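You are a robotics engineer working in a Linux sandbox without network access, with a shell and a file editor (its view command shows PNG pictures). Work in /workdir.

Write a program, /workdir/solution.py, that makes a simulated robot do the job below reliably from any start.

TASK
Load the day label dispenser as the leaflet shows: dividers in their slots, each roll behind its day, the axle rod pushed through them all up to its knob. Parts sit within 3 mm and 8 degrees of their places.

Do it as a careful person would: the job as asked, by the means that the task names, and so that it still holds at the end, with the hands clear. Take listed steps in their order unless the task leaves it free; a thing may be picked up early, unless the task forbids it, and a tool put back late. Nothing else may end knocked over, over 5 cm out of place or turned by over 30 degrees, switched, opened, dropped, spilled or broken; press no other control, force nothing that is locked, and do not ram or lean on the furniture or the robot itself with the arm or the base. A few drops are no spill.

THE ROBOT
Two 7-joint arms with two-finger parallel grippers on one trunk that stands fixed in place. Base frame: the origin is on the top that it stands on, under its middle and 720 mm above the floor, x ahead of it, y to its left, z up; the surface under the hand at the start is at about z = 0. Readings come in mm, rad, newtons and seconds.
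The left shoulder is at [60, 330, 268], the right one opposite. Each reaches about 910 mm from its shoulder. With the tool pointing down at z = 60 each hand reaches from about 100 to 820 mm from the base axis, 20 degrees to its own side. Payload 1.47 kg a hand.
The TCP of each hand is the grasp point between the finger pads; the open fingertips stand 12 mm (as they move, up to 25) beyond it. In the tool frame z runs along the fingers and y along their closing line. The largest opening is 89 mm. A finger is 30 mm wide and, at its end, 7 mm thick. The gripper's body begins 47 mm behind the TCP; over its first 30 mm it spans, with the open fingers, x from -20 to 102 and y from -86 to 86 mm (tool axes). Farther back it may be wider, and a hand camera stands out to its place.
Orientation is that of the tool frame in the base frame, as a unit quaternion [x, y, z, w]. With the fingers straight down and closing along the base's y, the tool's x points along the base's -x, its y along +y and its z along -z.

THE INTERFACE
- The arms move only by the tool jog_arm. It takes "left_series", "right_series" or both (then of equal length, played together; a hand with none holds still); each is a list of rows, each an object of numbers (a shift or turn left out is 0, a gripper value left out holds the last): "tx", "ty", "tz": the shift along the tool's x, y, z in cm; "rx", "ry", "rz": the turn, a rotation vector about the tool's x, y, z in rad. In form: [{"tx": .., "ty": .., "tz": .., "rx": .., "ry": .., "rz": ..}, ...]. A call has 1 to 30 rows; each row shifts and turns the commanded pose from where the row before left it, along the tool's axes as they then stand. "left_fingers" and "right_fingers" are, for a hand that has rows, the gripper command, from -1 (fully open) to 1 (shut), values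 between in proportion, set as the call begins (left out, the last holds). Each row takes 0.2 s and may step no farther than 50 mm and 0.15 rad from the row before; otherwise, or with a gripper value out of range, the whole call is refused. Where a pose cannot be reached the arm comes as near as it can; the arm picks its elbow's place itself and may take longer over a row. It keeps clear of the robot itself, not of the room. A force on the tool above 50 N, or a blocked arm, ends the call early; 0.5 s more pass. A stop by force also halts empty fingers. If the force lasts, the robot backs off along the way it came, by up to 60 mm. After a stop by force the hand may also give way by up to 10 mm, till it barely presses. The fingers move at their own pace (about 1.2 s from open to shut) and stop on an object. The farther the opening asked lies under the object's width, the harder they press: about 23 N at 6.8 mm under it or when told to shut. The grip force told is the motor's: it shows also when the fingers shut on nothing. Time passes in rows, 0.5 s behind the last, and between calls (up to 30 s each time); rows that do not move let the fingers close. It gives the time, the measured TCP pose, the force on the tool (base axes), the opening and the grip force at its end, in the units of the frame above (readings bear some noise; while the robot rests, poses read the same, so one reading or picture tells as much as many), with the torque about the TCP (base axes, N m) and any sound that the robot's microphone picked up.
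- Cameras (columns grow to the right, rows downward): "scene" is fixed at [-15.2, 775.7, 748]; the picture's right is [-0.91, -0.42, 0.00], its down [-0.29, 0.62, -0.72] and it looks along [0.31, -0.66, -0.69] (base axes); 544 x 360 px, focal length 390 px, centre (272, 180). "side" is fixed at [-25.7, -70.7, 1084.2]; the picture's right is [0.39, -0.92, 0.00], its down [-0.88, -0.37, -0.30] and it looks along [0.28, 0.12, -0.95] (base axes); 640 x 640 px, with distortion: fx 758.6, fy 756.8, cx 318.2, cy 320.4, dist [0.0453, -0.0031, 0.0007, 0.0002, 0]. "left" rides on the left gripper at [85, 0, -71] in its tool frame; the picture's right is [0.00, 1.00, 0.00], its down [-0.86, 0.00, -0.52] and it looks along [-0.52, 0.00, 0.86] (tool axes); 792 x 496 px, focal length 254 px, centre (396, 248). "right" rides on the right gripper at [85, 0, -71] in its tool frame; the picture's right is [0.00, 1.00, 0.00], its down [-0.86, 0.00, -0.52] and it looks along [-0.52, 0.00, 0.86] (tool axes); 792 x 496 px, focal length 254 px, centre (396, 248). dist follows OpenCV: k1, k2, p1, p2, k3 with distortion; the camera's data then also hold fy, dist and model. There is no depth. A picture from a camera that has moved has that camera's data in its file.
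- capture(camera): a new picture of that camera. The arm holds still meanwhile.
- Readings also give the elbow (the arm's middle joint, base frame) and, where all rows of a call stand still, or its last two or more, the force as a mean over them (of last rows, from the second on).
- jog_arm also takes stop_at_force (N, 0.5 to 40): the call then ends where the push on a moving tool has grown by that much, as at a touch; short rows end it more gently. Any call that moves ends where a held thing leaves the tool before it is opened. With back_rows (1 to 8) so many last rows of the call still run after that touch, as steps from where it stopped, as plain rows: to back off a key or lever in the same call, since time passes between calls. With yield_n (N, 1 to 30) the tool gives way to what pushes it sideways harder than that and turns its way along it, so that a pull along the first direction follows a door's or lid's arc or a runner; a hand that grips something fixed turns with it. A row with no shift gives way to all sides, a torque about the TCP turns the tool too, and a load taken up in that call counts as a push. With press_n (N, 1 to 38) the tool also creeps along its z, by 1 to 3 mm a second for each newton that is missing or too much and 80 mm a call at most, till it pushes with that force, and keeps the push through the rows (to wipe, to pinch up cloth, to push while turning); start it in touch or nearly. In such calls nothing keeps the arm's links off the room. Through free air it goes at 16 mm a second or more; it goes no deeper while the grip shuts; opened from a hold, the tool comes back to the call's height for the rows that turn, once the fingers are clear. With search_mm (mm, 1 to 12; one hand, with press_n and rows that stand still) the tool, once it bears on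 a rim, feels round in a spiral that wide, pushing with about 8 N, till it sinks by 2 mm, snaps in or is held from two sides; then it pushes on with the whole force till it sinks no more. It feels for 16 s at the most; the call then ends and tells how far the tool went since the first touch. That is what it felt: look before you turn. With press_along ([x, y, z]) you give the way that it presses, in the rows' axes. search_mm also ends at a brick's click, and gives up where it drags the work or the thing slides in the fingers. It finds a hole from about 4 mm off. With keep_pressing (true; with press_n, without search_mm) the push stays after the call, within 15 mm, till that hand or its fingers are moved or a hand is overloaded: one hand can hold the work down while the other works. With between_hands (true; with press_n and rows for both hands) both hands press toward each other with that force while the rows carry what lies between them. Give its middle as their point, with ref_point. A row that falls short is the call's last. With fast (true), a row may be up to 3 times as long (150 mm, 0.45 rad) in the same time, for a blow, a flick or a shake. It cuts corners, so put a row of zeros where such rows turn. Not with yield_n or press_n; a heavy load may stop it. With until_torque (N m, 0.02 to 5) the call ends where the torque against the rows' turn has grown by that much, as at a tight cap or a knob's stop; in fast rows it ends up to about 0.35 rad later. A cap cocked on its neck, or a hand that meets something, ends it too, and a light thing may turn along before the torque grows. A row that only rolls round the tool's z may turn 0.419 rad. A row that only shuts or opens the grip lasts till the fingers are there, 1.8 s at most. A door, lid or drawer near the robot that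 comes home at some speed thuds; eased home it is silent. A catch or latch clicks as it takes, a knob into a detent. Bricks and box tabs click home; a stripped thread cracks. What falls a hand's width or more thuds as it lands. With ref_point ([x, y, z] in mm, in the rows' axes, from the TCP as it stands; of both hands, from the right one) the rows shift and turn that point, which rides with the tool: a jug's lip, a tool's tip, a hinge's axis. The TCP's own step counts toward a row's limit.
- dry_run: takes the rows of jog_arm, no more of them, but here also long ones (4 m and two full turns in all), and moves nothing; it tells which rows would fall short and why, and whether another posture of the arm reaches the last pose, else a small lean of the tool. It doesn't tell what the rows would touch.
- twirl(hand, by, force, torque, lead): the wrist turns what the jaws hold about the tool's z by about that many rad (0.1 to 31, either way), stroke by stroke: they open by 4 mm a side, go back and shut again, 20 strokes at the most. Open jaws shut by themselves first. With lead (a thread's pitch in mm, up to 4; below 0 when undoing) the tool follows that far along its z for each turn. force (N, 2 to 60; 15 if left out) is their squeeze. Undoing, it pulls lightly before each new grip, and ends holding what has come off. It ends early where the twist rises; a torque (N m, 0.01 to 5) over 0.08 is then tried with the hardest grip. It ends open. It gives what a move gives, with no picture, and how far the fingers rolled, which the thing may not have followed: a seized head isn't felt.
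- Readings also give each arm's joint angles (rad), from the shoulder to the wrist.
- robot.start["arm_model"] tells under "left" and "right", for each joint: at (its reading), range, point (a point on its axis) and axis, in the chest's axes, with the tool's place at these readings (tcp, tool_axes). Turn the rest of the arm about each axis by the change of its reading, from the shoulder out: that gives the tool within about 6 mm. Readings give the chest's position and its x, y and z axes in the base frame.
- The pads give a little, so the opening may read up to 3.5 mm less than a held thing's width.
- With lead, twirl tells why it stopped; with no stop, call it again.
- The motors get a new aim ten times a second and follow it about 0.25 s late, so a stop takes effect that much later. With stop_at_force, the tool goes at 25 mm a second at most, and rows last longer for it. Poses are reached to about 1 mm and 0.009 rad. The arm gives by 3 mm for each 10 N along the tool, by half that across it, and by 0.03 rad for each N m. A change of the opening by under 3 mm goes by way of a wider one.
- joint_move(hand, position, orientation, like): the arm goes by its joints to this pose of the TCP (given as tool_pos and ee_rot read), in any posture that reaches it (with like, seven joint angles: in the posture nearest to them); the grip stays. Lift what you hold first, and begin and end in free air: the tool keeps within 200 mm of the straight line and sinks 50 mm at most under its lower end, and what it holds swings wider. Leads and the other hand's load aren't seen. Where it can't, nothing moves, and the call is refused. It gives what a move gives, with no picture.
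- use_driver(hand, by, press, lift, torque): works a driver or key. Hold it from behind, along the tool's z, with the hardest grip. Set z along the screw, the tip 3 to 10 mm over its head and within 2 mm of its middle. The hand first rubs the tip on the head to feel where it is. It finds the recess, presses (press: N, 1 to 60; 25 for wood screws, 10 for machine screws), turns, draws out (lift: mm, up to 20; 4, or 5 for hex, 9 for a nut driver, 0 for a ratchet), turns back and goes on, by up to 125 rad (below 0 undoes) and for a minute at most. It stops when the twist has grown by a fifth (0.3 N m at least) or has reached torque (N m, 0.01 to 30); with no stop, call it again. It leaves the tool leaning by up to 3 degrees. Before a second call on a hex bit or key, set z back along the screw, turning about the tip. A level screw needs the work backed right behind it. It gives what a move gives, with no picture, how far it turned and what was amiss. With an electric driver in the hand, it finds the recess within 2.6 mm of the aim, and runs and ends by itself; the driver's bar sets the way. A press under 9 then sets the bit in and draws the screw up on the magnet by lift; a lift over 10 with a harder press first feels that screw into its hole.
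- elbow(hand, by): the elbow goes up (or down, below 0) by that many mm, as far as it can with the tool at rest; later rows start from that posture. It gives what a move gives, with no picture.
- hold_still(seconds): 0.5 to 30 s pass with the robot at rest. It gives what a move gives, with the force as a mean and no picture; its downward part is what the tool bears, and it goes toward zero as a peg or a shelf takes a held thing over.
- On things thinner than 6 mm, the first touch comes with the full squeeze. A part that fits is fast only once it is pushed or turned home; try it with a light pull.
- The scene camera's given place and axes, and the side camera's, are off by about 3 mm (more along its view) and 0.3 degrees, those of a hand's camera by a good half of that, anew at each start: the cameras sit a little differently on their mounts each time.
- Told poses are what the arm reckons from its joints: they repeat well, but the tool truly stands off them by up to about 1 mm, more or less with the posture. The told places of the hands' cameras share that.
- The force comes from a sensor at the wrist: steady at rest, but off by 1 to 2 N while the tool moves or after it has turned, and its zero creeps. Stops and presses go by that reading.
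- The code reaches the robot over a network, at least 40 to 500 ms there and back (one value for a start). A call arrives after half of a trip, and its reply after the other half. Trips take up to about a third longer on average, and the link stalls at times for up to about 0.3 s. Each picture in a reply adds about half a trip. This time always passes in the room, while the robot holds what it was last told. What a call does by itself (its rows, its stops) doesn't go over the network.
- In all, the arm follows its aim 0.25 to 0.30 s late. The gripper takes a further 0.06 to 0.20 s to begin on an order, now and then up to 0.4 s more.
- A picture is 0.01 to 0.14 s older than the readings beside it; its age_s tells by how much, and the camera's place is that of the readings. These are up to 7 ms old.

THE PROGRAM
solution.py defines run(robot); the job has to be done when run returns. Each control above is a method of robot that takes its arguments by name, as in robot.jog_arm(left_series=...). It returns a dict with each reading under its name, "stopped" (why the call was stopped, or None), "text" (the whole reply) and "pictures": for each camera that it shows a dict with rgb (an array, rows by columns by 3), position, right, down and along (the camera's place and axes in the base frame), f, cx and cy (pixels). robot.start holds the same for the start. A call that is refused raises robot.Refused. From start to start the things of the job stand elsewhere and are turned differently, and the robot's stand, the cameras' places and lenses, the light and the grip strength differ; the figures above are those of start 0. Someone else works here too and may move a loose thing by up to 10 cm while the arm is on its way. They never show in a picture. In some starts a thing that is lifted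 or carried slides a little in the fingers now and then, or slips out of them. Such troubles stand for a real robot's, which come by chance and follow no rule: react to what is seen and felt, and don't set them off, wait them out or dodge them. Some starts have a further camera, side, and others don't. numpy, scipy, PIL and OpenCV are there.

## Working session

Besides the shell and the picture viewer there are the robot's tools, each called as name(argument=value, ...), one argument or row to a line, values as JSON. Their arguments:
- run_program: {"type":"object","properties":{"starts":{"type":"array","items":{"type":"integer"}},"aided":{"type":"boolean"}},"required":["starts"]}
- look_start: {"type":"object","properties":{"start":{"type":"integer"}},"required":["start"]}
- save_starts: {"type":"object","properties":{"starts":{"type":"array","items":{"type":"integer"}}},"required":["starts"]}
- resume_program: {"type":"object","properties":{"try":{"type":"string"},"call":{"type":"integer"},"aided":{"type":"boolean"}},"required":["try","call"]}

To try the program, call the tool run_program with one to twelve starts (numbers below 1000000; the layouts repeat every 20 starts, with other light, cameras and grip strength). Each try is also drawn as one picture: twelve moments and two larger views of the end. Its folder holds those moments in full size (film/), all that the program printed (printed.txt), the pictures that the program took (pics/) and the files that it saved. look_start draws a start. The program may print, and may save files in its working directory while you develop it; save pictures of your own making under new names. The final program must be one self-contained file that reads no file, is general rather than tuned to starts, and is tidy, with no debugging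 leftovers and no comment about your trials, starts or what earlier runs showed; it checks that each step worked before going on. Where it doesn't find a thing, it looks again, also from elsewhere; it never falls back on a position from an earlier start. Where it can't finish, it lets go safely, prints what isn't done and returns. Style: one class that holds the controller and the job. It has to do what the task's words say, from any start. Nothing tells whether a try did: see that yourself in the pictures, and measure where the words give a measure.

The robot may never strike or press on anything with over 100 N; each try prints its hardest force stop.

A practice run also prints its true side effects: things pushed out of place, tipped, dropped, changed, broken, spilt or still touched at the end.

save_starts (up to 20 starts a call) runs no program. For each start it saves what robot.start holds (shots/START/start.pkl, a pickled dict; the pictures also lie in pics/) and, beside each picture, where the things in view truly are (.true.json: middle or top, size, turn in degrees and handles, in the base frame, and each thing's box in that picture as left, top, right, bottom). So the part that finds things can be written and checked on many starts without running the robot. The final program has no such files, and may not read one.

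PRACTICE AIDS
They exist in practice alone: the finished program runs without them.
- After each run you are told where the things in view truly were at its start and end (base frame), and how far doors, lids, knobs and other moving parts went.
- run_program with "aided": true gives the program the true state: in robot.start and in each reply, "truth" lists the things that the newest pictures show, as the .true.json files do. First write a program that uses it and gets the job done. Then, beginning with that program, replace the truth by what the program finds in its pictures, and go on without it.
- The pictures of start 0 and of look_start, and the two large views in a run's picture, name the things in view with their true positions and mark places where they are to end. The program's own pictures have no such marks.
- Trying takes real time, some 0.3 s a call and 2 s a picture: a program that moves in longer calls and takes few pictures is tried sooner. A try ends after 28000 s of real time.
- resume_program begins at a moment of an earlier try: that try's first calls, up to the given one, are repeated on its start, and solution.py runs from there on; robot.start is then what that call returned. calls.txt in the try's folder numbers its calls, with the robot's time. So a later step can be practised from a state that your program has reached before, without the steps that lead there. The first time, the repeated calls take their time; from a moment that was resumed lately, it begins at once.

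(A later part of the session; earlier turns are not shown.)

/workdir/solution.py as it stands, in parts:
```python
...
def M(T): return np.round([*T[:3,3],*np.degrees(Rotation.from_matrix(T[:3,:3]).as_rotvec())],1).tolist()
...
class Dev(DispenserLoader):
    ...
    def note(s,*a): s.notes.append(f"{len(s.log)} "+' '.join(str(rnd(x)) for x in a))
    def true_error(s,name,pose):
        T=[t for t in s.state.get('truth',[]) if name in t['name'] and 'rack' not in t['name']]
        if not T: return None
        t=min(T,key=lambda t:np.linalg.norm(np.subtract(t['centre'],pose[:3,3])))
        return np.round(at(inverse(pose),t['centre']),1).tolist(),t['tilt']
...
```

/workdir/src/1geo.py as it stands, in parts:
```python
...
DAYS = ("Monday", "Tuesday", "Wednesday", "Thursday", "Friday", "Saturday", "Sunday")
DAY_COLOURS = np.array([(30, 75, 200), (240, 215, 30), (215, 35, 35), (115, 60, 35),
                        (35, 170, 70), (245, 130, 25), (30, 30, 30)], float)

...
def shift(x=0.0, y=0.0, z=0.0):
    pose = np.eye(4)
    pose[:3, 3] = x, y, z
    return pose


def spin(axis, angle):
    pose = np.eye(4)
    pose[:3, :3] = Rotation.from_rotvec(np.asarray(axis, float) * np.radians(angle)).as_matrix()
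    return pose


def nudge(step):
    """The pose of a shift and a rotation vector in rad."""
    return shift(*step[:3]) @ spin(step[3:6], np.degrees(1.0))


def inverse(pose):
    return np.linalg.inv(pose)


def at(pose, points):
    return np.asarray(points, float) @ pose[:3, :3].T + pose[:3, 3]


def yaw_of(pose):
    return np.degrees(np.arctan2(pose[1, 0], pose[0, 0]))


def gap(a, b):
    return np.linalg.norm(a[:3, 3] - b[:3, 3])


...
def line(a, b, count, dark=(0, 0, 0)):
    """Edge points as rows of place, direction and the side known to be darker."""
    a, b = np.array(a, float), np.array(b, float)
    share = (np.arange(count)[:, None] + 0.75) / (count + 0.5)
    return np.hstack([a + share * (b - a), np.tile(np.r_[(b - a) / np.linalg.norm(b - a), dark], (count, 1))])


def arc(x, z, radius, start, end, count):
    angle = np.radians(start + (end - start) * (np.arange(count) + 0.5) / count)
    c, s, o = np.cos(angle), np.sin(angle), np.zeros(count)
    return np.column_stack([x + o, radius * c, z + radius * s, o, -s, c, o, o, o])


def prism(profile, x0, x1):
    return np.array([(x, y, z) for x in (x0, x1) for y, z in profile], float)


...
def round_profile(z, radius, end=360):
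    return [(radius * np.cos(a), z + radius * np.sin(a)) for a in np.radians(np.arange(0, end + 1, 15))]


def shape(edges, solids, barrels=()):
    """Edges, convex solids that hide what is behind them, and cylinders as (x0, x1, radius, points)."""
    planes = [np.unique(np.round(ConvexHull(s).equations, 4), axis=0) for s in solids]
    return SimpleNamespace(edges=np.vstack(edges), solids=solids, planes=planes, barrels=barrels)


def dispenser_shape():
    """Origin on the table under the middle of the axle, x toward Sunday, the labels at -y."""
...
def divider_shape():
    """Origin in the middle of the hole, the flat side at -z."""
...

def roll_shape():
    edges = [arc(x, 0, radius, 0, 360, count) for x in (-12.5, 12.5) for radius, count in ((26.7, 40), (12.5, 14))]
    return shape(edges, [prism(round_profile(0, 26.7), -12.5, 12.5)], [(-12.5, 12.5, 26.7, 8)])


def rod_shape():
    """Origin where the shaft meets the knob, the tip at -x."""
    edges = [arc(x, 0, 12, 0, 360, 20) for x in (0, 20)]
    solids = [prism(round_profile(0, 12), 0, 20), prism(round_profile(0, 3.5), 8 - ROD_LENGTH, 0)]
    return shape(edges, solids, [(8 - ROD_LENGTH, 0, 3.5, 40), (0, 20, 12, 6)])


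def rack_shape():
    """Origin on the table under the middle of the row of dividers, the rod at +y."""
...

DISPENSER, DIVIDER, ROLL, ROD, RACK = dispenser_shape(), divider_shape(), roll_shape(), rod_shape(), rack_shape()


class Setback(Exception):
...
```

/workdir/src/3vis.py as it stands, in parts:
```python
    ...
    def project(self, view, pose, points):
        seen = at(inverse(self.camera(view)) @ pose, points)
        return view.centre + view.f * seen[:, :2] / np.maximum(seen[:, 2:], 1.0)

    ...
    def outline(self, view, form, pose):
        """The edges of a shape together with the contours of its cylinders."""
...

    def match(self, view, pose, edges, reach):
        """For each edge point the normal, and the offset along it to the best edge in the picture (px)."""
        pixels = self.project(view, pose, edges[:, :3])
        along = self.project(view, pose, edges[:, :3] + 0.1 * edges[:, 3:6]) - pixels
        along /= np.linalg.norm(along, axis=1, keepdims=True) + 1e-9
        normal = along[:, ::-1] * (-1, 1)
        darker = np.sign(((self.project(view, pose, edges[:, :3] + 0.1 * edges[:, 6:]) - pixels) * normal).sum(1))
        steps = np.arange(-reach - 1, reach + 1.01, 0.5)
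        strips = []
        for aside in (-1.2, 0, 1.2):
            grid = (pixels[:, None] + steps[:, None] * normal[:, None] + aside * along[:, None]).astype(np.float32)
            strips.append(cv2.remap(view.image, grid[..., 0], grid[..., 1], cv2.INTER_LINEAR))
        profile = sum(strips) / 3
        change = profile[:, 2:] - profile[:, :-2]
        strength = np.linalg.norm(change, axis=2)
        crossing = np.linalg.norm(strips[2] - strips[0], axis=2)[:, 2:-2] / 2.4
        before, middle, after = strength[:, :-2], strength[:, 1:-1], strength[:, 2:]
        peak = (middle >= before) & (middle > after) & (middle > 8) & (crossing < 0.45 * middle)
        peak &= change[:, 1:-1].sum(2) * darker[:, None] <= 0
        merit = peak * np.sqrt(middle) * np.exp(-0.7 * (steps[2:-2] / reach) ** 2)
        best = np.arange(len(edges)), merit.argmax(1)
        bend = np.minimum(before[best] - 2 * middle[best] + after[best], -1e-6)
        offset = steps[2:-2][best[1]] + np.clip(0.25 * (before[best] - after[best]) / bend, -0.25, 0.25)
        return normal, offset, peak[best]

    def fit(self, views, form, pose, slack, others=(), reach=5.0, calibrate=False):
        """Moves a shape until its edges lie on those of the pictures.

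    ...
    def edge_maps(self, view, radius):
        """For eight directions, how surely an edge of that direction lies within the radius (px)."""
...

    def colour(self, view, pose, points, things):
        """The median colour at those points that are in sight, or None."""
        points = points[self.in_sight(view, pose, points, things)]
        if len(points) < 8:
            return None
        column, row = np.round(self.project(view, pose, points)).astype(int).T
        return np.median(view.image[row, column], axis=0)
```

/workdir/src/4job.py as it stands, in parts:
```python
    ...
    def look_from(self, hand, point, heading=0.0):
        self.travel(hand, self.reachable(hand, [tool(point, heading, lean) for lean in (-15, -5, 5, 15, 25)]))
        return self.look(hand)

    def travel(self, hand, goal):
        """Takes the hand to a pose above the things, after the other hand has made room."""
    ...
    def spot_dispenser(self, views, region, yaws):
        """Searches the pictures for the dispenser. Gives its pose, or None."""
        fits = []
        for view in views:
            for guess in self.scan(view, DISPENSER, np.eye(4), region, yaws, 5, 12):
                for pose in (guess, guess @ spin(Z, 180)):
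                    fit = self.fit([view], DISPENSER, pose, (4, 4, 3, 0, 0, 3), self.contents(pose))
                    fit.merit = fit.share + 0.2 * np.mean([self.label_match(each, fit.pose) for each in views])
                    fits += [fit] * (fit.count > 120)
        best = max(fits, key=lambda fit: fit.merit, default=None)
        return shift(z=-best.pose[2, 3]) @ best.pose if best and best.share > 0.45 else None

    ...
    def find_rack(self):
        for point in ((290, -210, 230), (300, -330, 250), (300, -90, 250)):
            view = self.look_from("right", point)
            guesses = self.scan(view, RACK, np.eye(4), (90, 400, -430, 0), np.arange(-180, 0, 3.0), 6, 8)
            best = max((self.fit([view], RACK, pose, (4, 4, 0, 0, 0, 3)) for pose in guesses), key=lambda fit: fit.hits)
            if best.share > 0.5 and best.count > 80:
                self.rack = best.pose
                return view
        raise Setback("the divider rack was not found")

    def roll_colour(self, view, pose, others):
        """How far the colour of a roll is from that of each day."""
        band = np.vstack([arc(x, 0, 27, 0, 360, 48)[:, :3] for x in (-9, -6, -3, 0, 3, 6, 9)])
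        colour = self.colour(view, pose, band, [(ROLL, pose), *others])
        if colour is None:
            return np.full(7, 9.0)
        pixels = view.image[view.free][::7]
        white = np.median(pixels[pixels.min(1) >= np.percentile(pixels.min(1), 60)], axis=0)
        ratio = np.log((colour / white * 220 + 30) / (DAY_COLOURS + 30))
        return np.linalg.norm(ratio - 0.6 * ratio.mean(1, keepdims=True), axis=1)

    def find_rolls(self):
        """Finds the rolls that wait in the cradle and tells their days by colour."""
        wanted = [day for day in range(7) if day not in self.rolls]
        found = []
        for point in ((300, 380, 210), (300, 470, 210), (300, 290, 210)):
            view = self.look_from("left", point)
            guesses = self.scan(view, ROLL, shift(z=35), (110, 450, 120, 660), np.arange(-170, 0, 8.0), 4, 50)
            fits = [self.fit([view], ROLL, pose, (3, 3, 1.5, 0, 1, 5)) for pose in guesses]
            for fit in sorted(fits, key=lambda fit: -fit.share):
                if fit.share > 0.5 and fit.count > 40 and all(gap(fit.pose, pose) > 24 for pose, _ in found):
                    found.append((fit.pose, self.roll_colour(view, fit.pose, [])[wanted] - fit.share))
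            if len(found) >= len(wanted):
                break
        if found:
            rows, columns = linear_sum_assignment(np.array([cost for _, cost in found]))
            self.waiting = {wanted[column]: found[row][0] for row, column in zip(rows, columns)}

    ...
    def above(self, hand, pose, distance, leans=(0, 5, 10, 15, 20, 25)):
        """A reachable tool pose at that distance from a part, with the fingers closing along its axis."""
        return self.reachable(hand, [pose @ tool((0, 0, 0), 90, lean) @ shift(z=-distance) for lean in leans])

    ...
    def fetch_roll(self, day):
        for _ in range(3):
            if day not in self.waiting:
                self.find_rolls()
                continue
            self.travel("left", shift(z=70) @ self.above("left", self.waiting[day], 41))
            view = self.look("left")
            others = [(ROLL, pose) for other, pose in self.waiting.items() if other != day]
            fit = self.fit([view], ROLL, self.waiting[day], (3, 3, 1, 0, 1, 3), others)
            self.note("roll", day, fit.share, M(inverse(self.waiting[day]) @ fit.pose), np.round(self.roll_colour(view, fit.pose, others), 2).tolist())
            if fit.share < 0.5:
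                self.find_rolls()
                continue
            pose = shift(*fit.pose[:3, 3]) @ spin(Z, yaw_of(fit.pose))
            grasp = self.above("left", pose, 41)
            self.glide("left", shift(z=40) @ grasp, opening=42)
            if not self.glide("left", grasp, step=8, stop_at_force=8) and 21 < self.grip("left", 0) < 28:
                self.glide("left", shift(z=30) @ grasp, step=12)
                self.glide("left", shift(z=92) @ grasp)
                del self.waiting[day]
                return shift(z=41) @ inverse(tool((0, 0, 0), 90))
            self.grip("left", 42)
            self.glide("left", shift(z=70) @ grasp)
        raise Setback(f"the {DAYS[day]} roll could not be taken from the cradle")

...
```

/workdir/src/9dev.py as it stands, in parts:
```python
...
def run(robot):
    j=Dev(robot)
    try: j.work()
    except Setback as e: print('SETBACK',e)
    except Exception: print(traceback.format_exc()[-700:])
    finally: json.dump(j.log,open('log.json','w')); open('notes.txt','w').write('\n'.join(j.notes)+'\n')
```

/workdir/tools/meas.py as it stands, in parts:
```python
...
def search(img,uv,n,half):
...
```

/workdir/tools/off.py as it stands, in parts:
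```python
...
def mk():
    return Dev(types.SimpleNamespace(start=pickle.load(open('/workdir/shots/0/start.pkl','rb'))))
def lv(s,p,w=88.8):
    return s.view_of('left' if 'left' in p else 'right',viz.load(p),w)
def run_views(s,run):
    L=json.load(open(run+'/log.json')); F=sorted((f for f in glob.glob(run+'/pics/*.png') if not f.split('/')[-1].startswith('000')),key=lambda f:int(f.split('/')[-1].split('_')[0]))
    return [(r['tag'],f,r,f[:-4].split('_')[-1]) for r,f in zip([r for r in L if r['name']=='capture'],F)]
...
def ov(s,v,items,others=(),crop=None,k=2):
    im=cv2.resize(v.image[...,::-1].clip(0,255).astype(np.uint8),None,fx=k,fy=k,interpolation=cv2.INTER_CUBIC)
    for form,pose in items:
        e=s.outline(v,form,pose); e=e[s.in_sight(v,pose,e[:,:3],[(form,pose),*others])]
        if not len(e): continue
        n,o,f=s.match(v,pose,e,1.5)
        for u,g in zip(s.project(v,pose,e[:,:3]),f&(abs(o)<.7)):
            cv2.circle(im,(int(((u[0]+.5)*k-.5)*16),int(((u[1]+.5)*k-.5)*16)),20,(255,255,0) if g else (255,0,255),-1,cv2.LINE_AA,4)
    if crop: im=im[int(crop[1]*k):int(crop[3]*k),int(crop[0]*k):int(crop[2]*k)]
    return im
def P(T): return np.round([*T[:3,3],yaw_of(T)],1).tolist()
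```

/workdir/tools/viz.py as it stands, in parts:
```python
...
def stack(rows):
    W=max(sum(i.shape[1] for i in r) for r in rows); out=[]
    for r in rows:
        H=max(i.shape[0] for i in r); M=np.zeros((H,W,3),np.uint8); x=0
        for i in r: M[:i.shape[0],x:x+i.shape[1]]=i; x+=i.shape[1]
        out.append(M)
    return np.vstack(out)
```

View /workdir/tmp/m.png

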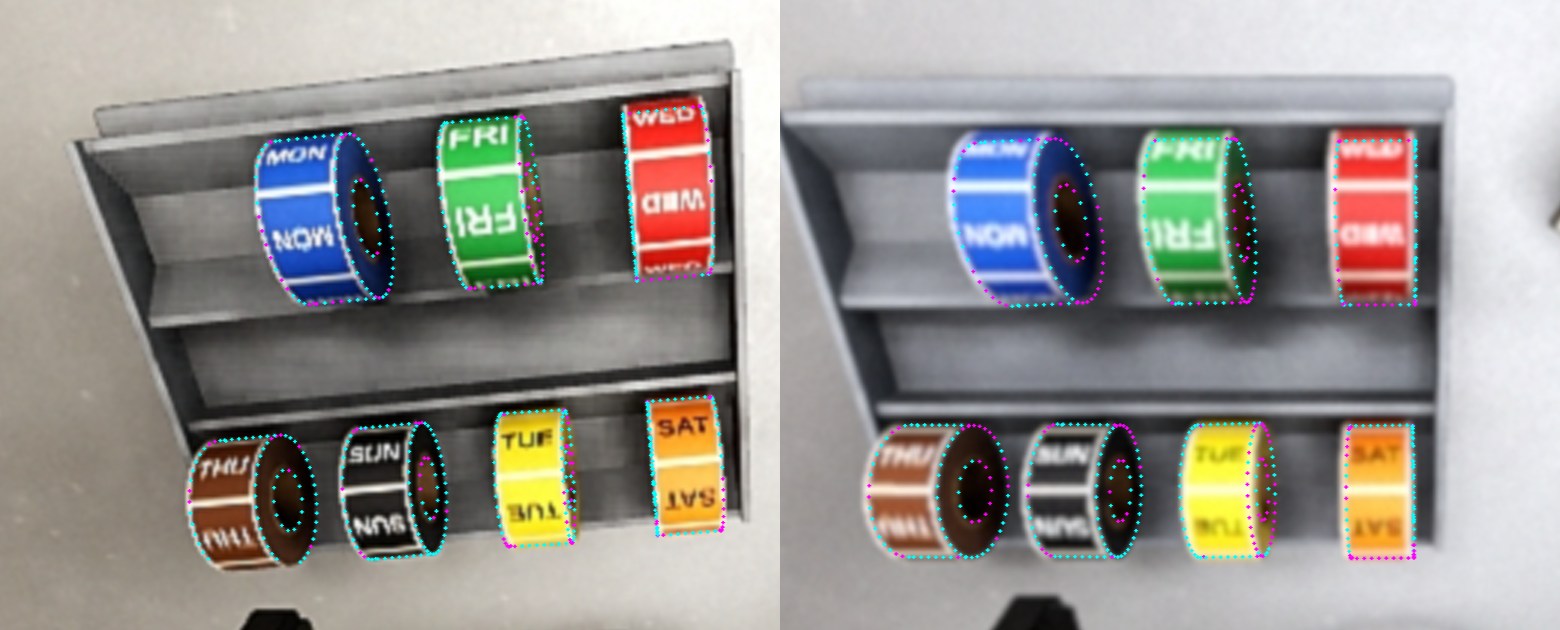

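```bash
cd /workdir; cat > tools/ed.py <<'E'
def sub(f,*pairs):
    s=open('/workdir/src/'+f).read()
    for a,b in zip(pairs[::2],pairs[1::2]):
        assert s.count(a)==1,(s.count(a),a); s=s.replace(a,b)
    open('/workdir/src/'+f,'w').write(s)
def func(f,name,new):
    import re
    s=open('/workdir/src/'+f).read(); m=re.search(r'^( *)def '+name+r'\(',s,re.M); ind=m.group(1)
    e=re.search(r'\n\n+(?= {0,%d}[^ \n])|\n*\Z'%len(ind),s[m.end():])
    s=s[:m.start()]+new.strip('\n')+s[m.end()+e.start():] if new else s[:m.start()]+s[m.end()+e.end():]
    open('/workdir/src/'+f,'w').write(s)
E
python3 - <<'E'
import sys; sys.path.insert(0,'tools')
from ed import *
sub('1geo.py','''DAY_COLOURS = np.array([(30, 75, 200), (240, 215, 30), (215, 35, 35), (115, 60, 35),
                        (35, 170, 70), (245, 130, 25), (30, 30, 30)], float)''','''DAY_COLOURS = np.array([(40, 85, 200), (235, 215, 45), (220, 45, 45), (115, 65, 40),
                        (55, 175, 80), (235, 150, 40), (45, 45, 45)], float)''',
'"""Edge points as rows of place, direction and the side known to be darker."""','"""Edge points as rows of place, direction, the side known to be darker and a flag for white lines."""',
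'np.linalg.norm(b - a), dark]','np.linalg.norm(b - a), dark, 0]',
'def arc(x, z, radius, start, end, count):','def arc(x, z, radius, start, end, count, white=False):',
'o, -s, c, o, o, o])','o, -s, c, o, o, o, o + white])',
'DISPENSER, DIVIDER, ROLL, ROD, RACK = dispenser_shape(), divider_shape(), roll_shape(), rod_shape(), rack_shape()\n','''DISPENSER, DIVIDER, ROLL, ROD, RACK = dispenser_shape(), divider_shape(), roll_shape(), rod_shape(), rack_shape()
ROLL_BAND = np.vstack([arc(x, 0, 27, 0, 360, 36)[:, :3] for x in (-8.5, -3, 3, 8.5)])
''')
func('1geo.py','roll_shape','''
def roll_shape():
    """Origin in the middle; the labels have a white border."""
    edges = []
    for side in (-1, 1):
        edges += [arc(side * 11.7, 0, 26.8, 0, 360, 60, white=True), arc(side * 12.5, 0, 26.7, 0, 360, 24),
                  arc(side * 12.5, 0, 12.5, 0, 360, 12)]
    return shape(edges, [prism(round_profile(0, 26.7), -12.5, 12.5)], [(-12.5, 12.5, 26.7, 10)])
''')
func('3vis.py','match','''
    def match(self, view, pose, edges, reach):
        """For each edge point the normal, and the offset along it to the best edge in the picture (px)."""
        pixels = self.project(view, pose, edges[:, :3])
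        along = self.project(view, pose, edges[:, :3] + 0.1 * edges[:, 3:6]) - pixels
        along /= np.linalg.norm(along, axis=1, keepdims=True) + 1e-9
        normal = along[:, ::-1] * (-1, 1)
        darker = np.sign(((self.project(view, pose, edges[:, :3] + 0.1 * edges[:, 6:9]) - pixels) * normal).sum(1))
        steps = np.arange(-reach - 2.5, reach + 2.51, 0.5)
        strips = []
        for aside in (-1.2, 0, 1.2):
            grid = (pixels[:, None] + steps[:, None] * normal[:, None] + aside * along[:, None]).astype(np.float32)
            strips.append(cv2.remap(view.image, grid[..., 0], grid[..., 1], cv2.INTER_LINEAR))
        profile = sum(strips) / 3
        change, pale = profile[:, 5:-3] - profile[:, 3:-5], profile.min(2)
        ridge = pale[:, 4:-4] - (pale[:, :-8] + pale[:, 8:]) / 2
        strength = np.where(edges[:, 9:] > 0, np.maximum(ridge, 0), np.linalg.norm(change, axis=2))
        crossing = np.linalg.norm(strips[2] - strips[0], axis=2)[:, 5:-5] / 2.4
        before, middle, after = strength[:, :-2], strength[:, 1:-1], strength[:, 2:]
        peak = (middle >= before) & (middle > after) & (middle > 8 + 12 * edges[:, 9:]) & (crossing < 0.45 * middle)
        peak &= change[:, 1:-1].sum(2) * darker[:, None] <= 0
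        merit = peak * np.sqrt(middle) * np.exp(-0.7 * (steps[5:-5] / reach) ** 2)
        best = np.arange(len(edges)), merit.argmax(1)
        bend = np.minimum(before[best] - 2 * middle[best] + after[best], -1e-6)
        offset = steps[5:-5][best[1]] + np.clip(0.25 * (before[best] - after[best]) / bend, -0.25, 0.25)
        return normal, offset, peak[best]
''')
func('3vis.py','in_sight','''
    def unhidden(self, view, pose, points, things):
        """Which points lie behind none of the things, given as (shape, pose)."""
        clear = np.ones(len(points), bool)
        for form, place in things:
            eye = at(inverse(place), self.camera(view)[:3, 3])
            rays = at(inverse(place) @ pose, points) - eye
            for planes in form.planes:
                outside, rate = planes[:, :3] @ eye + planes[:, 3] + 0.35, rays @ planes[:, :3].T + 1e-9
                enter = np.where(rate < 0, -outside / rate, 0).max(1)
                leave = np.where(rate > 0, -outside / rate, 1).min(1)
                clear &= np.maximum(enter, 0) >= np.minimum(leave, 1)
        return clear

    def in_sight(self, view, pose, points, things):
        column, row = np.clip(self.project(view, pose, points), 0, np.array(view.free.shape[::-1]) - 1).astype(int).T
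        return view.free[row, column] & self.unhidden(view, pose, points, things)
''')
func('3vis.py','scan','''
    def scan(self, view, form, rest, region, yaws, step, count, paints=()):
        """The likeliest poses of a shape that rests as given, over a region (x0, x1, y0, y1) and yaws.

        paints are pairs of points on the shape and a map that is high where they fit.
        """
        camera = self.camera(view)
        xs, ys = np.arange(region[0], region[1] + 1, step), np.arange(region[2], region[3] + 1, step)
        cells = np.stack([*np.meshgrid(xs, ys, indexing="ij"), np.zeros((len(xs), len(ys)))], -1).reshape(-1, 3)
        maps = self.edge_maps(view, int(np.clip(round(0.7 * step * view.f / (camera[2, 3] - rest[2, 3])), 2, 7)))
        bases = at(inverse(camera), cells).astype(np.float32).T[:, :, None]

        def spread_out(pose, points, most):
            typical = shift(*cells.mean(0)) @ pose
            points = points[self.unhidden(view, typical, points[:, :3], [(form, typical)])]
            points = points[np.linspace(0, len(points) - 1, min(len(points), most)).astype(int)]
            x, y, z = bases + (at(pose, points[:, :3]) @ camera[:3, :3]).astype(np.float32).T[:, None]
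            x, y = x / np.maximum(z, 1), y / np.maximum(z, 1)
            column = np.clip(view.f * x + float(view.centre[0] + 0.5), 0, maps.shape[2] - 1).astype(np.int32)
            row = np.clip(view.f * y + float(view.centre[1] + 0.5), 0, maps.shape[1] - 1).astype(np.int32)
            return points, x, y, row, column

        scores = []
        for yaw in yaws:
            pose = spin(Z, yaw) @ rest
            edges, x, y, row, column = spread_out(pose, self.outline(view, form, shift(*cells.mean(0)) @ pose), 130)
            tx, ty, tz = (edges[:, 3:6] @ pose[:3, :3].T @ camera[:3, :3]).astype(np.float32).T
            direction = (np.arctan2(ty - y * tz, tx - x * tz) * (8 / np.pi) + 8.5).astype(np.int32) & 7
            score = maps[direction, row, column].mean(1)
            for points, paint in paints:
                score += paint[spread_out(pose, points, 60)[3:]].mean(1)
            scores.append(score.reshape(len(xs), len(ys)))
        scores, poses = np.array(scores), []
        for _ in range(count):
            k, i, j = np.unravel_index(scores.argmax(), scores.shape)
            poses.append(shift(xs[i], ys[j]) @ spin(Z, yaws[k]) @ rest)
            scores[max(k - 3, 0):k + 4, max(i - 2, 0):i + 3, max(j - 2, 0):j + 3] = -9
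        return poses
''')
func('3vis.py','colour','''
    def colour(self, view, pose, points, things):
        """The colour at those points that are in sight, leaving out white lettering. None if too few are."""
        points = points[self.in_sight(view, pose, points, things)]
        if len(points) < 8:
            return None
        column, row = np.round(self.project(view, pose, points)).astype(int).T
        colours = view.image[row, column]
        return np.median(colours[colours.min(1) <= np.percentile(colours.min(1), 60)], axis=0)

    def colour_gap(self, view, colours, day):
        """How far colours of this picture are from a day's colour, whatever its cast and brightness."""
        pixels = view.image[view.free][::37]
        white = np.median(pixels[pixels.min(1) >= np.percentile(pixels.min(1), 60)], axis=0)
        ratio = np.log((colours * (225 / white) + 30) / (DAY_COLOURS[day] + 30))
        return np.linalg.norm(ratio - 0.6 * ratio.mean(-1, keepdims=True), axis=-1)
''')
func('4job.py','roll_colour','''
    def roll_colour(self, view, pose, others):
        """How far the colour of a roll is from that of each day."""
        colour = self.colour(view, pose, ROLL_BAND, [(ROLL, pose), *others])
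        return np.array([9.0 if colour is None else self.colour_gap(view, colour, day) for day in range(7)])

    def spot_rolls(self, view, days, rest, region):
        """Fits of rolls that rest as given, each with the misfit of its colour for every day."""
        lines = cv2.morphologyEx(view.image.min(2), cv2.MORPH_TOPHAT, np.ones((7, 7)))
        lines = cv2.blur(cv2.dilate(np.clip(lines / 40 - 0.4, 0, 1), np.ones((3, 3))), (3, 3)) * view.free
        fits = []
        for day in days:
            paint = cv2.blur(np.exp(-(self.colour_gap(view, view.image, day) / 0.45) ** 2), (3, 3)) * view.free
            paints = [(ROLL_BAND, paint), (ROLL.edges[ROLL.edges[:, 9] > 0], 0.6 * lines)]
            for guess in self.scan(view, ROLL, rest, region, np.arange(-180, 0, 10.0), 4, 5, paints):
                fit = self.fit([view], ROLL, guess, (3, 3, 1.5, 0, 1, 5), reach=4)
                fit.misfit = self.roll_colour(view, fit.pose, [])
                fits += [fit] * (fit.count > 50 and fit.share > 0.45 and fit.misfit.min() < 0.5)
        kept = []
        for fit in sorted(fits, key=lambda fit: 0.5 * fit.misfit.min() - fit.share):
            kept += [fit] * all(gap(fit.pose, other.pose) > 40 for other in kept)
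        return kept
''')
func('4job.py','find_rolls','''
    def find_rolls(self):
        """Finds the rolls that wait in the cradle and tells their days by colour."""
        wanted = [day for day in range(7) if day not in self.rolls]
        fits = []
        for point in ((280, 380, 190), (280, 480, 190), (280, 280, 190)):
            seen = self.spot_rolls(self.look_from("left", point), wanted, shift(z=35), (110, 450, 120, 660))
            fits += [fit for fit in seen if all(gap(fit.pose, other.pose) > 40 for other in fits)]
            costs = np.array([fit.misfit[wanted] - fit.share for fit in fits]).reshape(-1, len(wanted))
            self.waiting = {wanted[column]: fits[row].pose for row, column in zip(*linear_sum_assignment(costs))
                            if fits[row].misfit[wanted[column]] < 0.6}
            if len(self.waiting) == len(wanted):
                return
''')
E
cat > tmp/t5.py <<'E'
exec(open('tools/off.py').read())
for run in('runs/008_start0','runs/008_start23'):
    s=mk(); W=run_views(s,run)
    v=lv(s,W[1][1]); s.look_from=lambda *a:v; t=time.time(); s.find_rolls(); print(time.time()-t)
    for d,p in sorted(s.waiting.items()): print(d,P(p),[t[1] for t in W[1][2]['truth'] if t[0][:3]==DAYS[d][:3].lower()],np.round(s.roll_colour(v,p,[]),2))
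    print([(P(f.pose),round(f.share,2),round(float(f.misfit.min()),2)) for f in s.spot_rolls(v,range(7),shift(z=35),(110,450,120,660))])
E
python3 tmp/t5.py; cat src/[1-9]*.py > solution.py
```

```text
Traceback (most recent call last):
  File "/workdir/tmp/t5.py", line 4, in <module>
    v=lv(s,W[1][1]); s.look_from=lambda *a:v; t=time.time(); s.find_rolls(); print(time.time()-t)
                                                             ~~~~~~~~~~~~^^
  File "<string>", line 617, in find_rolls
  File "<string>", line 606, in spot_rolls
TypeError: can't multiply sequence by non-int of type 'numpy.bool'
```

```bash
cd /workdir; python3 - <<'E'
import sys; sys.path.insert(0,'tools')
from ed import *
sub('4job.py','''                fits += [fit] * (fit.count > 50 and fit.share > 0.45 and fit.misfit.min() < 0.5)''','''                if fit.count > 50 and fit.share > 0.45 and fit.misfit.min() < 0.5:
                    fits.append(fit)''',
'''            kept += [fit] * all(gap(fit.pose, other.pose) > 40 for other in kept)''','''            if all(gap(fit.pose, other.pose) > 40 for other in kept):
                kept.append(fit)''',
'''                    fits += [fit] * (fit.count > 120)''','''                    if fit.count > 120:
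                        fits.append(fit)''')
E
python3 tmp/t5.py; cat src/[1-9]*.py > solution.py
```

```text
9.730957984924316
0 [323.6, 428.2, 36.4, -86.7] [[323.0, 429.0, 35.0]] [0.32 1.66 1.52 1.13 0.85 1.62 0.63]
1 [223.5, 361.5, 35.3, -84.4] [[225.0, 361.0, 35.0]] [1.76 0.12 0.92 0.63 1.05 0.21 1.05]
2 [329.8, 313.9, 36.2, -84.6] [[334.0, 313.0, 35.0]] [1.57 0.82 0.24 0.4  1.3  0.61 0.88]
3 [217.0, 475.9, 35.8, -89.2] [[214.0, 476.0, 35.0]] [1.45 0.87 0.57 0.23 1.1  0.71 0.57]
4 [325.0, 371.0, 36.3, -83.6] [[328.0, 371.0, 35.0]] [0.96 1.   1.31 0.77 0.22 1.05 0.53]
5 [234.1, 304.8, 35.4, -84.1] [[230.0, 303.0, 35.0]] [1.73 0.38 0.61 0.45 1.18 0.15 0.97]
6 [223.0, 419.0, 35.6, -88.0] [[219.0, 419.0, 35.0]] [1.01 1.22 1.06 0.61 0.83 1.14 0.18]
[([223.5, 361.5, 35.3, -84.4], 0.67, 0.12), ([234.1, 304.8, 35.4, -84.1], 0.68, 0.15), ([325.0, 371.0, 36.3, -83.6], 0.71, 0.22), ([329.8, 313.9, 36.2, -84.6], 0.7, 0.24), ([223.0, 419.0, 35.6, -88.0], 0.59, 0.18), ([323.6, 428.2, 36.4, -86.7], 0.63, 0.32), ([217.0, 475.9, 35.8, -89.2], 0.49, 0.23)]
30.873661279678345
1 [217.7, 396.7, 36.3, -90.4] [[215.0, 396.0, 35.0]] [1.8  0.03 0.97 0.71 1.09 0.24 1.13]
3 [215.0, 514.3, 34.7, -88.6] [[215.0, 512.0, 35.0]] [1.13 0.8  0.73 0.34 0.82 0.72 0.53]
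5 [226.1, 337.2, 35.4, -89.1] [[215.0, 338.0, 35.0]] [1.7  0.33 0.66 0.48 1.14 0.14 0.98]
6 [307.5, 336.7, 35.0, -89.2] [[215.0, 454.0, 35.0]] [1.08 0.87 0.73 0.35 0.83 0.78 0.48]
[([217.7, 396.7, 36.3, -90.4], 0.56, 0.03), ([226.1, 337.2, 35.4, -89.1], 0.56, 0.14), ([215.0, 514.3, 34.7, -88.6], 0.48, 0.34), ([307.5, 336.7, 35.0, -89.2], 0.48, 0.35)]
```

```bash
cd /workdir; cat > tmp/t6.py <<'E'
exec(open('tools/off.py').read())
ims=[];im2=[]
for run in('runs/008_start0','runs/008_start23'):
    s=mk(); W=run_views(s,run); view=v=lv(s,W[1][1]); r=W[1][2]
    if run[-1]=='0': s.mount['left']=shift(-0.7,-0.6,-2.5)@nudge(np.r_[0,0,0,np.radians([.17,.13,.04])])
    T=[shift(*t[1])@spin(Z,t[2]-90) for t in r['truth'] if 'label roll' in t[0]]
    lines = cv2.morphologyEx(view.image.min(2), cv2.MORPH_TOPHAT, np.ones((7, 7)))
    lines = cv2.blur(cv2.dilate(np.clip(lines / 40 - 0.4, 0, 1), np.ones((3, 3))), (3, 3)) * view.free
    G=[]
    for day in range(7):
        paint = cv2.blur(np.exp(-(s.colour_gap(view, view.image, day) / 0.45) ** 2), (3, 3)) * view.free
        c=s.scan(view, ROLL, shift(z=35), (110,450,120,660), np.arange(-180, 0, 10.0), 4, 3, [(ROLL_BAND, paint), (ROLL.edges[ROLL.edges[:, 9] > 0], 0.6 * lines)])
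        g=s.fit([v], ROLL, T[day], (3, 3, 1.5, 0, 1, 5),reach=4); G.append(g)
        print(day,P(T[day]),'fit',P(g.pose),round(g.share,2),round(s.roll_colour(v,g.pose,[])[day],2),np.round(s.colour(v,g.pose,ROLL_BAND,[(ROLL,g.pose)])),[P(p) for p in c])
    ims.append(ov(s,v,[(ROLL,g.pose) for g in G],crop=(190,90,450,300),k=3))
cv2.imwrite('tmp/m.png',stack([ims]))
E
python3 tmp/t6.py
```

```text
0 [323.0, 429.0, 35.0, -85.0] fit [324.0, 428.9, 36.4, -85.0] 0.75 0.25 [ 32.  61. 130.] [[322.0, 428.0, 35.0, -80.0], [334.0, 428.0, 35.0, -100.0], [338.0, 420.0, 35.0, -160.0]]
1 [225.0, 361.0, 35.0, -85.0] fit [225.7, 361.7, 36.0, -84.6] 0.67 0.12 [209. 181.  39.] [[230.0, 364.0, 35.0, -90.0], [238.0, 304.0, 35.0, -80.0], [218.0, 360.0, 35.0, -80.0]]
2 [334.0, 313.0, 35.0, -85.0] fit [335.0, 314.1, 36.5, -84.6] 0.79 0.1 [210.  45.  36.] [[334.0, 312.0, 35.0, -80.0], [354.0, 332.0, 35.0, -170.0], [234.0, 304.0, 35.0, -80.0]]
3 [214.0, 476.0, 35.0, -85.0] fit [214.2, 477.0, 35.3, -84.4] 0.71 0.15 [95. 48. 27.] [[218.0, 476.0, 35.0, -90.0], [234.0, 304.0, 35.0, -80.0], [334.0, 312.0, 35.0, -80.0]]
4 [328.0, 371.0, 35.0, -85.0] fit [327.3, 371.3, 36.7, -83.8] 0.7 0.24 [ 59. 129.  66.] [[334.0, 372.0, 35.0, -90.0], [322.0, 372.0, 35.0, -80.0], [222.0, 420.0, 35.0, -90.0]]
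5 [230.0, 303.0, 35.0, -85.0] fit [230.9, 304.2, 35.8, -85.0] 0.82 0.24 [210. 110.  42.] [[238.0, 304.0, 35.0, -80.0], [230.0, 364.0, 35.0, -90.0], [226.0, 304.0, 35.0, -90.0]]
6 [219.0, 419.0, 35.0, -85.0] fit [219.5, 419.3, 35.4, -84.4] 0.69 0.14 [40. 37. 30.] [[222.0, 420.0, 35.0, -90.0], [234.0, 420.0, 35.0, -100.0], [322.0, 396.0, 35.0, -80.0]]
0 [319.0, 454.0, 35.0, -90.0] fit [319.9, 455.0, 35.3, -88.0] 0.48 0.27 [ 69.  99. 207.] [[322.0, 456.0, 35.0, -90.0], [222.0, 456.0, 35.0, -100.0], [226.0, 340.0, 35.0, -90.0]]
1 [215.0, 396.0, 35.0, -90.0] fit [217.6, 396.8, 36.0, -90.4] 0.56 0.09 [237. 216.  55.] [[222.0, 396.0, 35.0, -90.0], [226.0, 340.0, 35.0, -90.0], [210.0, 396.0, 35.0, -80.0]]
2 [319.0, 338.0, 35.0, -90.0] fit [319.5, 336.8, 34.5, -89.4] 0.56 0.4 [197.  77.  79.] [[322.0, 340.0, 35.0, -90.0], [310.0, 340.0, 35.0, -90.0], [322.0, 456.0, 35.0, -90.0]]
3 [215.0, 512.0, 35.0, -90.0] fit [216.2, 513.6, 36.0, -89.9] 0.5 0.38 [140. 109.  96.] [[222.0, 516.0, 35.0, -100.0], [322.0, 340.0, 35.0, -90.0], [222.0, 340.0, 35.0, -90.0]]
4 [319.0, 396.0, 35.0, -90.0] fit [320.1, 396.8, 35.5, -90.1] 0.43 0.25 [ 64. 133.  73.] [[322.0, 396.0, 35.0, -90.0], [310.0, 396.0, 35.0, -80.0], [322.0, 456.0, 35.0, -90.0]]
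5 [215.0, 338.0, 35.0, -90.0] fit [216.8, 337.2, 36.6, -88.8] 0.57 0.17 [228. 136.  52.] [[226.0, 340.0, 35.0, -90.0], [222.0, 396.0, 35.0, -90.0], [214.0, 340.0, 35.0, -90.0]]
6 [215.0, 454.0, 35.0, -90.0] fit [216.2, 455.1, 36.0, -89.9] 0.46 0.41 [110. 106.  99.] [[222.0, 456.0, 35.0, -100.0], [318.0, 364.0, 35.0, -90.0], [226.0, 432.0, 35.0, -120.0]]
```

View /workdir/tmp/m.png

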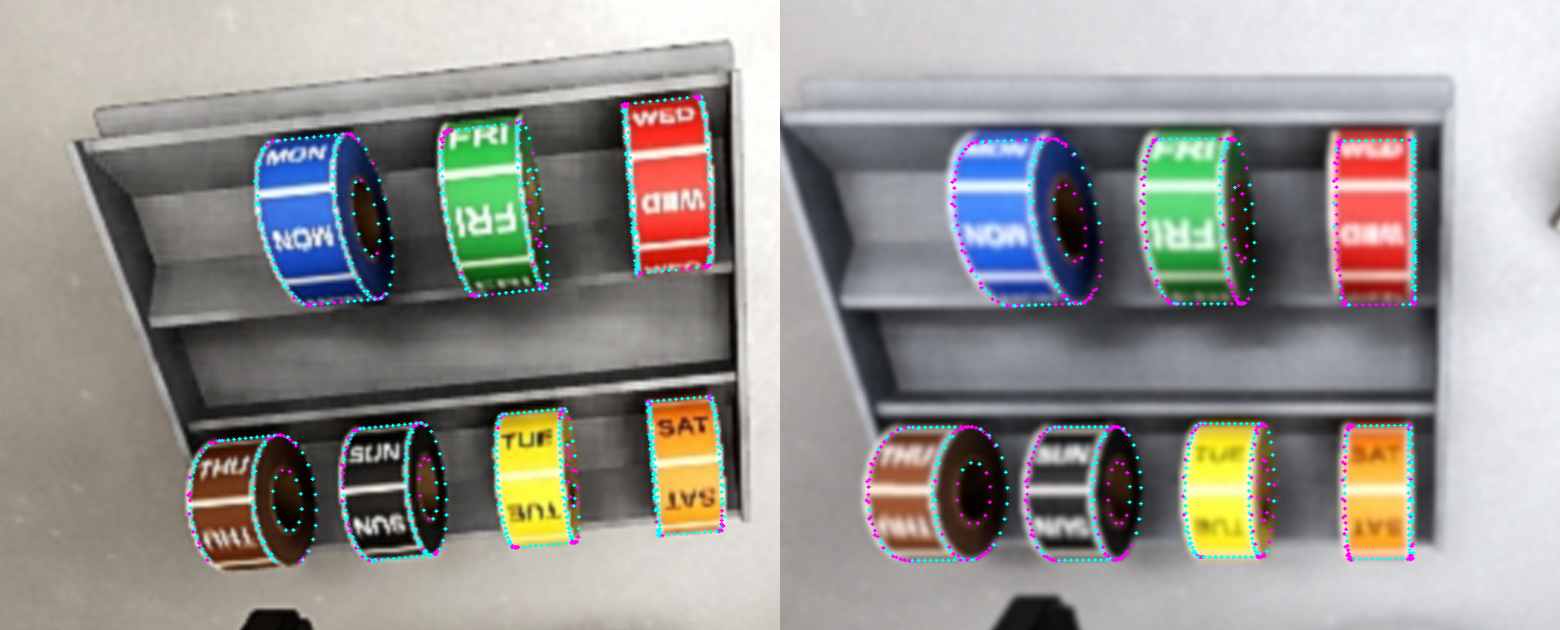

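```bash
cd /workdir; python3 - <<'E'
import sys; sys.path.insert(0,'tools')
from ed import *
sub('1geo.py','''ROLL_BAND = np.vstack([arc(x, 0, 27, 0, 360, 36)[:, :3] for x in (-8.5, -3, 3, 8.5)])
''','''ROLL_BAND = np.vstack([arc(x, 0, 27, 0, 360, 36)[:, :3] for x in (-8, -3, 3, 8)])
ROLL_SURROUND = np.array([(x, y, 0) for x in (-7, 0, 7) for y in (-34, -31, 31, 34)], float)
''')
sub('3vis.py','''        scores, poses = np.array(scores), []''','''        scores, places = np.array(scores), []''',
'''            poses.append(shift(xs[i], ys[j]) @ spin(Z, yaws[k]) @ rest)''','''            places.append(SimpleNamespace(pose=shift(xs[i], ys[j]) @ spin(Z, yaws[k]) @ rest, score=scores[k, i, j]))''',
'''= -9
        return poses''','''= -9
        return places''','The likeliest poses of a shape that rests as given, over','The likeliest poses, with scores, of a shape that rests as given, over')
sub('4job.py','for pose in (guess, guess @ spin(Z, 180)):','for pose in (guess.pose, guess.pose @ spin(Z, 180)):',
'''            best = max((self.fit([view], RACK, pose, (4, 4, 0, 0, 0, 3)) for pose in guesses), key=lambda fit: fit.hits)''','''            best = max((self.fit([view], RACK, guess.pose, (4, 4, 1, 0, 0, 3)) for guess in guesses), key=lambda fit: fit.hits)''')
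func('4job.py','roll_colour','')
func('4job.py','spot_rolls','''
    def spot_roll(self, view, day, rest, region, yaws, step, count=1):
        """The likeliest places of a day's roll, by its edges, its colour and its white borders."""
        lines = cv2.morphologyEx(view.image.min(2), cv2.MORPH_TOPHAT, np.ones((7, 7)))
        lines = cv2.blur(cv2.dilate(np.clip(lines / 40 - 0.4, 0, 1), np.ones((2, 2))), (3, 3)) * view.free
        paint = cv2.blur(np.exp(-(self.colour_gap(view, view.image, day) / 0.45) ** 2), (3, 3)) * view.free
        paints = [(ROLL_BAND, 1.3 * paint), (ROLL_SURROUND, -0.4 * paint), (ROLL.edges[ROLL.edges[:, 9] > 0], 0.6 * lines)]
        return self.scan(view, ROLL, rest, region, yaws, step, count, paints)

    def refine_roll(self, view, day, pose, margin=12):
        """Looks for a day's roll close to where it is thought to stand."""
        x, y, z = pose[:3, 3]
        region = (x - margin, x + margin, y - margin, y + margin)
        place = self.spot_roll(view, day, shift(z=z), region, yaw_of(pose) + np.arange(-12, 13, 3.0), 1.5)[0]
        place.pose = self.fit([view], ROLL, place.pose, (1, 0.5, 0.1, 0, 0, 2), reach=2.5).pose
        return place
''')
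func('4job.py','find_rolls','''
    def find_rolls(self):
        """Finds the rolls that wait in the cradle and tells their days by colour."""
        wanted = [day for day in range(7) if day not in self.rolls]
        poses, scores = [], []
        for point in ((280, 380, 190), (280, 480, 190), (280, 280, 190)):
            view = self.look_from("left", point)
            for column, day in enumerate(wanted):
                for place in self.spot_roll(view, day, shift(z=35), (110, 450, 120, 660), np.arange(-180, 0, 10.0), 4, 4):
                    if all(gap(place.pose, pose) > 35 for pose in poses):
                        poses.append(place.pose)
                        scores.append(np.zeros(len(wanted)))
                    row = int(np.argmin([gap(place.pose, pose) for pose in poses]))
                    if place.score > scores[row].max():
                        poses[row] = place.pose
                    scores[row][column] = max(scores[row][column], place.score)
            self.waiting = {wanted[column]: poses[row] for row, column in zip(*linear_sum_assignment(scores, True))
                            if scores[row][column] > 0.8}
            self.note("rolls", [np.round(np.sort(c)[:-3:-1], 2).tolist() for c in np.transpose(scores)])
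            if len(self.waiting) == len(wanted):
                return
''')
sub('4job.py','''            others = [(ROLL, pose) for other, pose in self.waiting.items() if other != day]
            fit = self.fit([view], ROLL, self.waiting[day], (3, 3, 1, 0, 1, 3), others)
            self.note("roll", day, fit.share, M(inverse(self.waiting[day]) @ fit.pose), np.round(self.roll_colour(view, fit.pose, others), 2).tolist())
            if fit.share < 0.5:''','''            fit = self.refine_roll(view, day, self.waiting[day])
            self.note("roll", day, fit.score, self.true_error(DAYS[day].lower(), fit.pose))
            if fit.score < 0.7:''')
E
cat > tmp/t5.py <<'E'
exec(open('tools/off.py').read())
for run in('runs/008_start0','runs/008_start23'):
    s=mk(); W=run_views(s,run)
    v=lv(s,W[1][1]); s.look_from=lambda *a:v; t=time.time(); s.find_rolls(); print(time.time()-t,s.notes)
    s.state['truth']=[dict(name=t[0],centre=t[1],yaw=t[2],tilt=t[3]) for t in W[1][2]['truth']]
    print([s.true_error(DAYS[d].lower(),p)[0] for d,p in sorted(s.waiting.items())])
    for d,p in sorted(s.waiting.items()):
        vs=[v]+[lv(s,f,r['left_grip_width']) for tag,f,r,h in W if tag==f'roll{d} hover']
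        R=[s.refine_roll(u,d,p) for u in vs]; print(d,[(round(float(q.score),2),s.true_error(DAYS[d].lower(),q.pose)[0],round(float(yaw_of(q.pose)))) for q in R])
E
python3 tmp/t5.py; cat src/[1-9]*.py > solution.py
```

```text
9.001211881637573 ['0 rolls [[1.49, 0.0], [1.5, 1.42], [1.38, 1.09], [1.58, 1.26], [1.49, 0.0], [1.55, 1.38], [1.55, 1.45]]']
[[-1.0, 1.0, 0.0], [-0.5, 3.1, 0.0], [27.0, 4.0, 0.0], [0.0, -4.0, 0.0], [1.3, 1.8, 0.0], [0.3, -4.1, 0.0], [1.0, 1.0, 0.0]]
0 [(1.63, [-0.2, 1.7, -0.0], -85), (1.7, [-0.1, 1.6, -0.0], -84)]
1 [(1.71, [0.7, 2.2, 0.0], -84), (1.59, [0.6, -3.2, -0.0], -85)]
2 [(0.68, [24.8, 1.2, 0.0], -85), (0.77, [24.3, -3.6, 0.0], -86)]
3 [(1.48, [0.4, -3.6, -0.0], -90), (1.64, [0.7, 1.8, -0.0], -84)]
4 [(1.66, [0.5, 2.3, -0.0], -84), (1.71, [0.1, 1.6, 0.0], -84)]
5 [(1.6, [1.3, -4.1, -0.0], -84), (1.58, [0.8, 1.2, -0.0], -85)]
6 [(1.59, [-0.0, 1.2, -0.0], -85), (1.58, [0.1, 1.2, -0.0], -84)]
9.012727975845337 ['0 rolls [[1.56, 1.02], [1.65, 1.36], [1.42, 1.04], [1.39, 1.38], [1.51, 1.08], [1.49, 1.49], [1.57, 1.38]]']
[[2.0, -3.0, 0.0], [0.0, -3.0, 0.0], [-2.0, -3.0, 0.0], [1.2, -6.9, 0.0], [0.0, -3.0, 0.0], [-2.0, -7.0, 0.0], [3.2, -6.5, 0.0]]
0 [(1.55, [1.2, -3.2, 0.0], -91)]
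1 [(1.78, [1.1, -0.8, 0.0], -90)]
2 [(1.63, [-0.7, -4.8, -0.0], -89)]
3 [(1.42, [1.7, -0.8, -0.0], -89)]
4 [(1.53, [0.7, -3.1, -0.0], -90)]
5 [(1.62, [-0.0, -1.2, -0.0], -90)]
6 [(1.61, [2.8, -5.3, -0.0], -97)]
```

```bash
cd /workdir; cat > tmp/t7.py <<'E'
exec(open('tools/off.py').read())
run='runs/008_start0'; s=mk(); W=run_views(s,run); s.mount['left']=shift(-0.7,-0.6,-2.5)@nudge(np.r_[0,0,0,np.radians([.17,.13,.04])])
R={t[0][:3]:shift(*t[1])@spin(Z,t[2]-90) for t in W[1][2]['truth'] if 'label roll' in t[0]}
for tag,f,r,h in W:
    if tag.startswith('roll') and 'hover' in tag:
        v=lv(s,f,r['left_grip_width']); k=int(tag[4]); out=[]
        for d in range(k,7):
            T=R[DAYS[d][:3].lower()]; eye=at(inverse(T),s.camera(v)[:3,3])
            if abs(eye[0])>70 or not 40<eye[1]<130: continue
            F=[s.fit([v],ROLL,T@shift(0,y),(1.5,2,0.1,0,0,2),reach=3) for y in (-7.5,-4.5,-1.5,1.5,4.5,7.5)]
            out.append((d,int(eye[0]),[(round(float((inverse(T)@f.pose)[1,3]),1),round(f.share,2)) for f in sorted(F,key=lambda f:-f.share)[:4]]))
        for o in out: print(tag,o)
E
python3 tmp/t7.py
```

```text
roll0 hover (0, -1, [(-0.6, 0.76), (1.9, 0.59), (-2.2, 0.55), (4.1, 0.52)])
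roll0 hover (4, -59, [(0.1, 0.71), (0.1, 0.68), (0.0, 0.6), (3.9, 0.44)])
roll1 hover (1, -1, [(0.6, 0.68), (0.7, 0.68), (5.3, 0.52), (8.8, 0.51)])
roll1 hover (5, -59, [(1.4, 0.63), (-1.0, 0.5), (-0.9, 0.5), (2.9, 0.49)])
roll1 hover (6, 57, [(1.6, 0.62), (2.6, 0.55), (-1.1, 0.51), (-0.6, 0.46)])
roll2 hover (2, -1, [(-0.0, 0.79), (2.2, 0.6), (5.0, 0.53), (-1.9, 0.52)])
roll2 hover (4, 56, [(0.6, 0.76), (0.6, 0.74), (4.7, 0.46), (5.5, 0.46)])
roll3 hover (3, -1, [(1.6, 0.55), (-2.5, 0.55), (-0.9, 0.54), (5.3, 0.52)])
roll3 hover (6, -58, [(-0.5, 0.62), (-0.4, 0.62), (1.7, 0.53), (5.6, 0.44)])
roll4 hover (4, -1, [(5.2, 0.58), (2.8, 0.56), (5.5, 0.55), (-1.5, 0.49)])
roll5 hover (5, -1, [(1.4, 0.68), (-0.8, 0.56), (6.0, 0.51), (6.0, 0.5)])
roll6 hover (6, 0, [(1.6, 0.53), (-1.5, 0.52), (5.7, 0.49), (5.7, 0.49)])
```

```bash
cd /workdir; python3 - <<'E'
import sys; sys.path.insert(0,'tools')
from ed import *
sub('4job.py','''        place.pose = self.fit([view], ROLL, place.pose, (1, 0.5, 0.1, 0, 0, 2), reach=2.5).pose
''','''        place.pose = max((self.fit([view], ROLL, place.pose @ shift(0, y), (1.5, 2, 0.1, 0, 0, 3), reach=3)
                          for y in np.arange(-8, 9, 2.0)), key=lambda fit: fit.share).pose
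''',
'''            self.travel("left", shift(z=70) @ self.above("left", self.waiting[day], 41))''','''            self.travel("left", shift(z=60) @ self.above("left", self.waiting[day] @ shift(45), 41))''')
func('4job.py','find_rolls','''
    def find_rolls(self):
        """Finds the rolls that wait in the cradle and tells their days by colour."""
        wanted = [day for day in range(7) if day not in self.rolls]
        found = []
        for point in ((280, 380, 190), (280, 480, 190), (280, 280, 190)):
            view = self.look_from("left", point)
            for day in wanted:
                places = self.spot_roll(view, day, shift(z=35), (110, 450, 120, 660), np.arange(-180, 0, 10.0), 4, 4)
                found += [(day, place) for place in places]
            self.waiting = {}
            for day, place in sorted(found, key=lambda pair: 0.25 * (pair[0] in (3, 6)) - pair[1].score):
                if day not in self.waiting and place.score > 1.0 and all(
                        gap(place.pose, pose) > 42 for pose in self.waiting.values()):
                    self.waiting[day] = place.pose
            self.note("rolls", [(day, self.true_error(DAYS[day].lower(), pose)[0][:2]) for day, pose in self.waiting.items()])
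            if len(self.waiting) == len(wanted):
                return
''')
E
python3 tmp/t5.py | cut -c1-200; cat src/[1-9]*.py > solution.py
```

```text
Traceback (most recent call last):
  File "/workdir/tmp/t5.py", line 4, in <module>
    v=lv(s,W[1][1]); s.look_from=lambda *a:v; t=time.time(); s.find_rolls(); print(time.time()-t,s.notes)
                                                             ~~~~~~~~~~~~^^
  File "<string>", line 623, in find_rolls
TypeError: 'NoneType' object is not subscriptable
```

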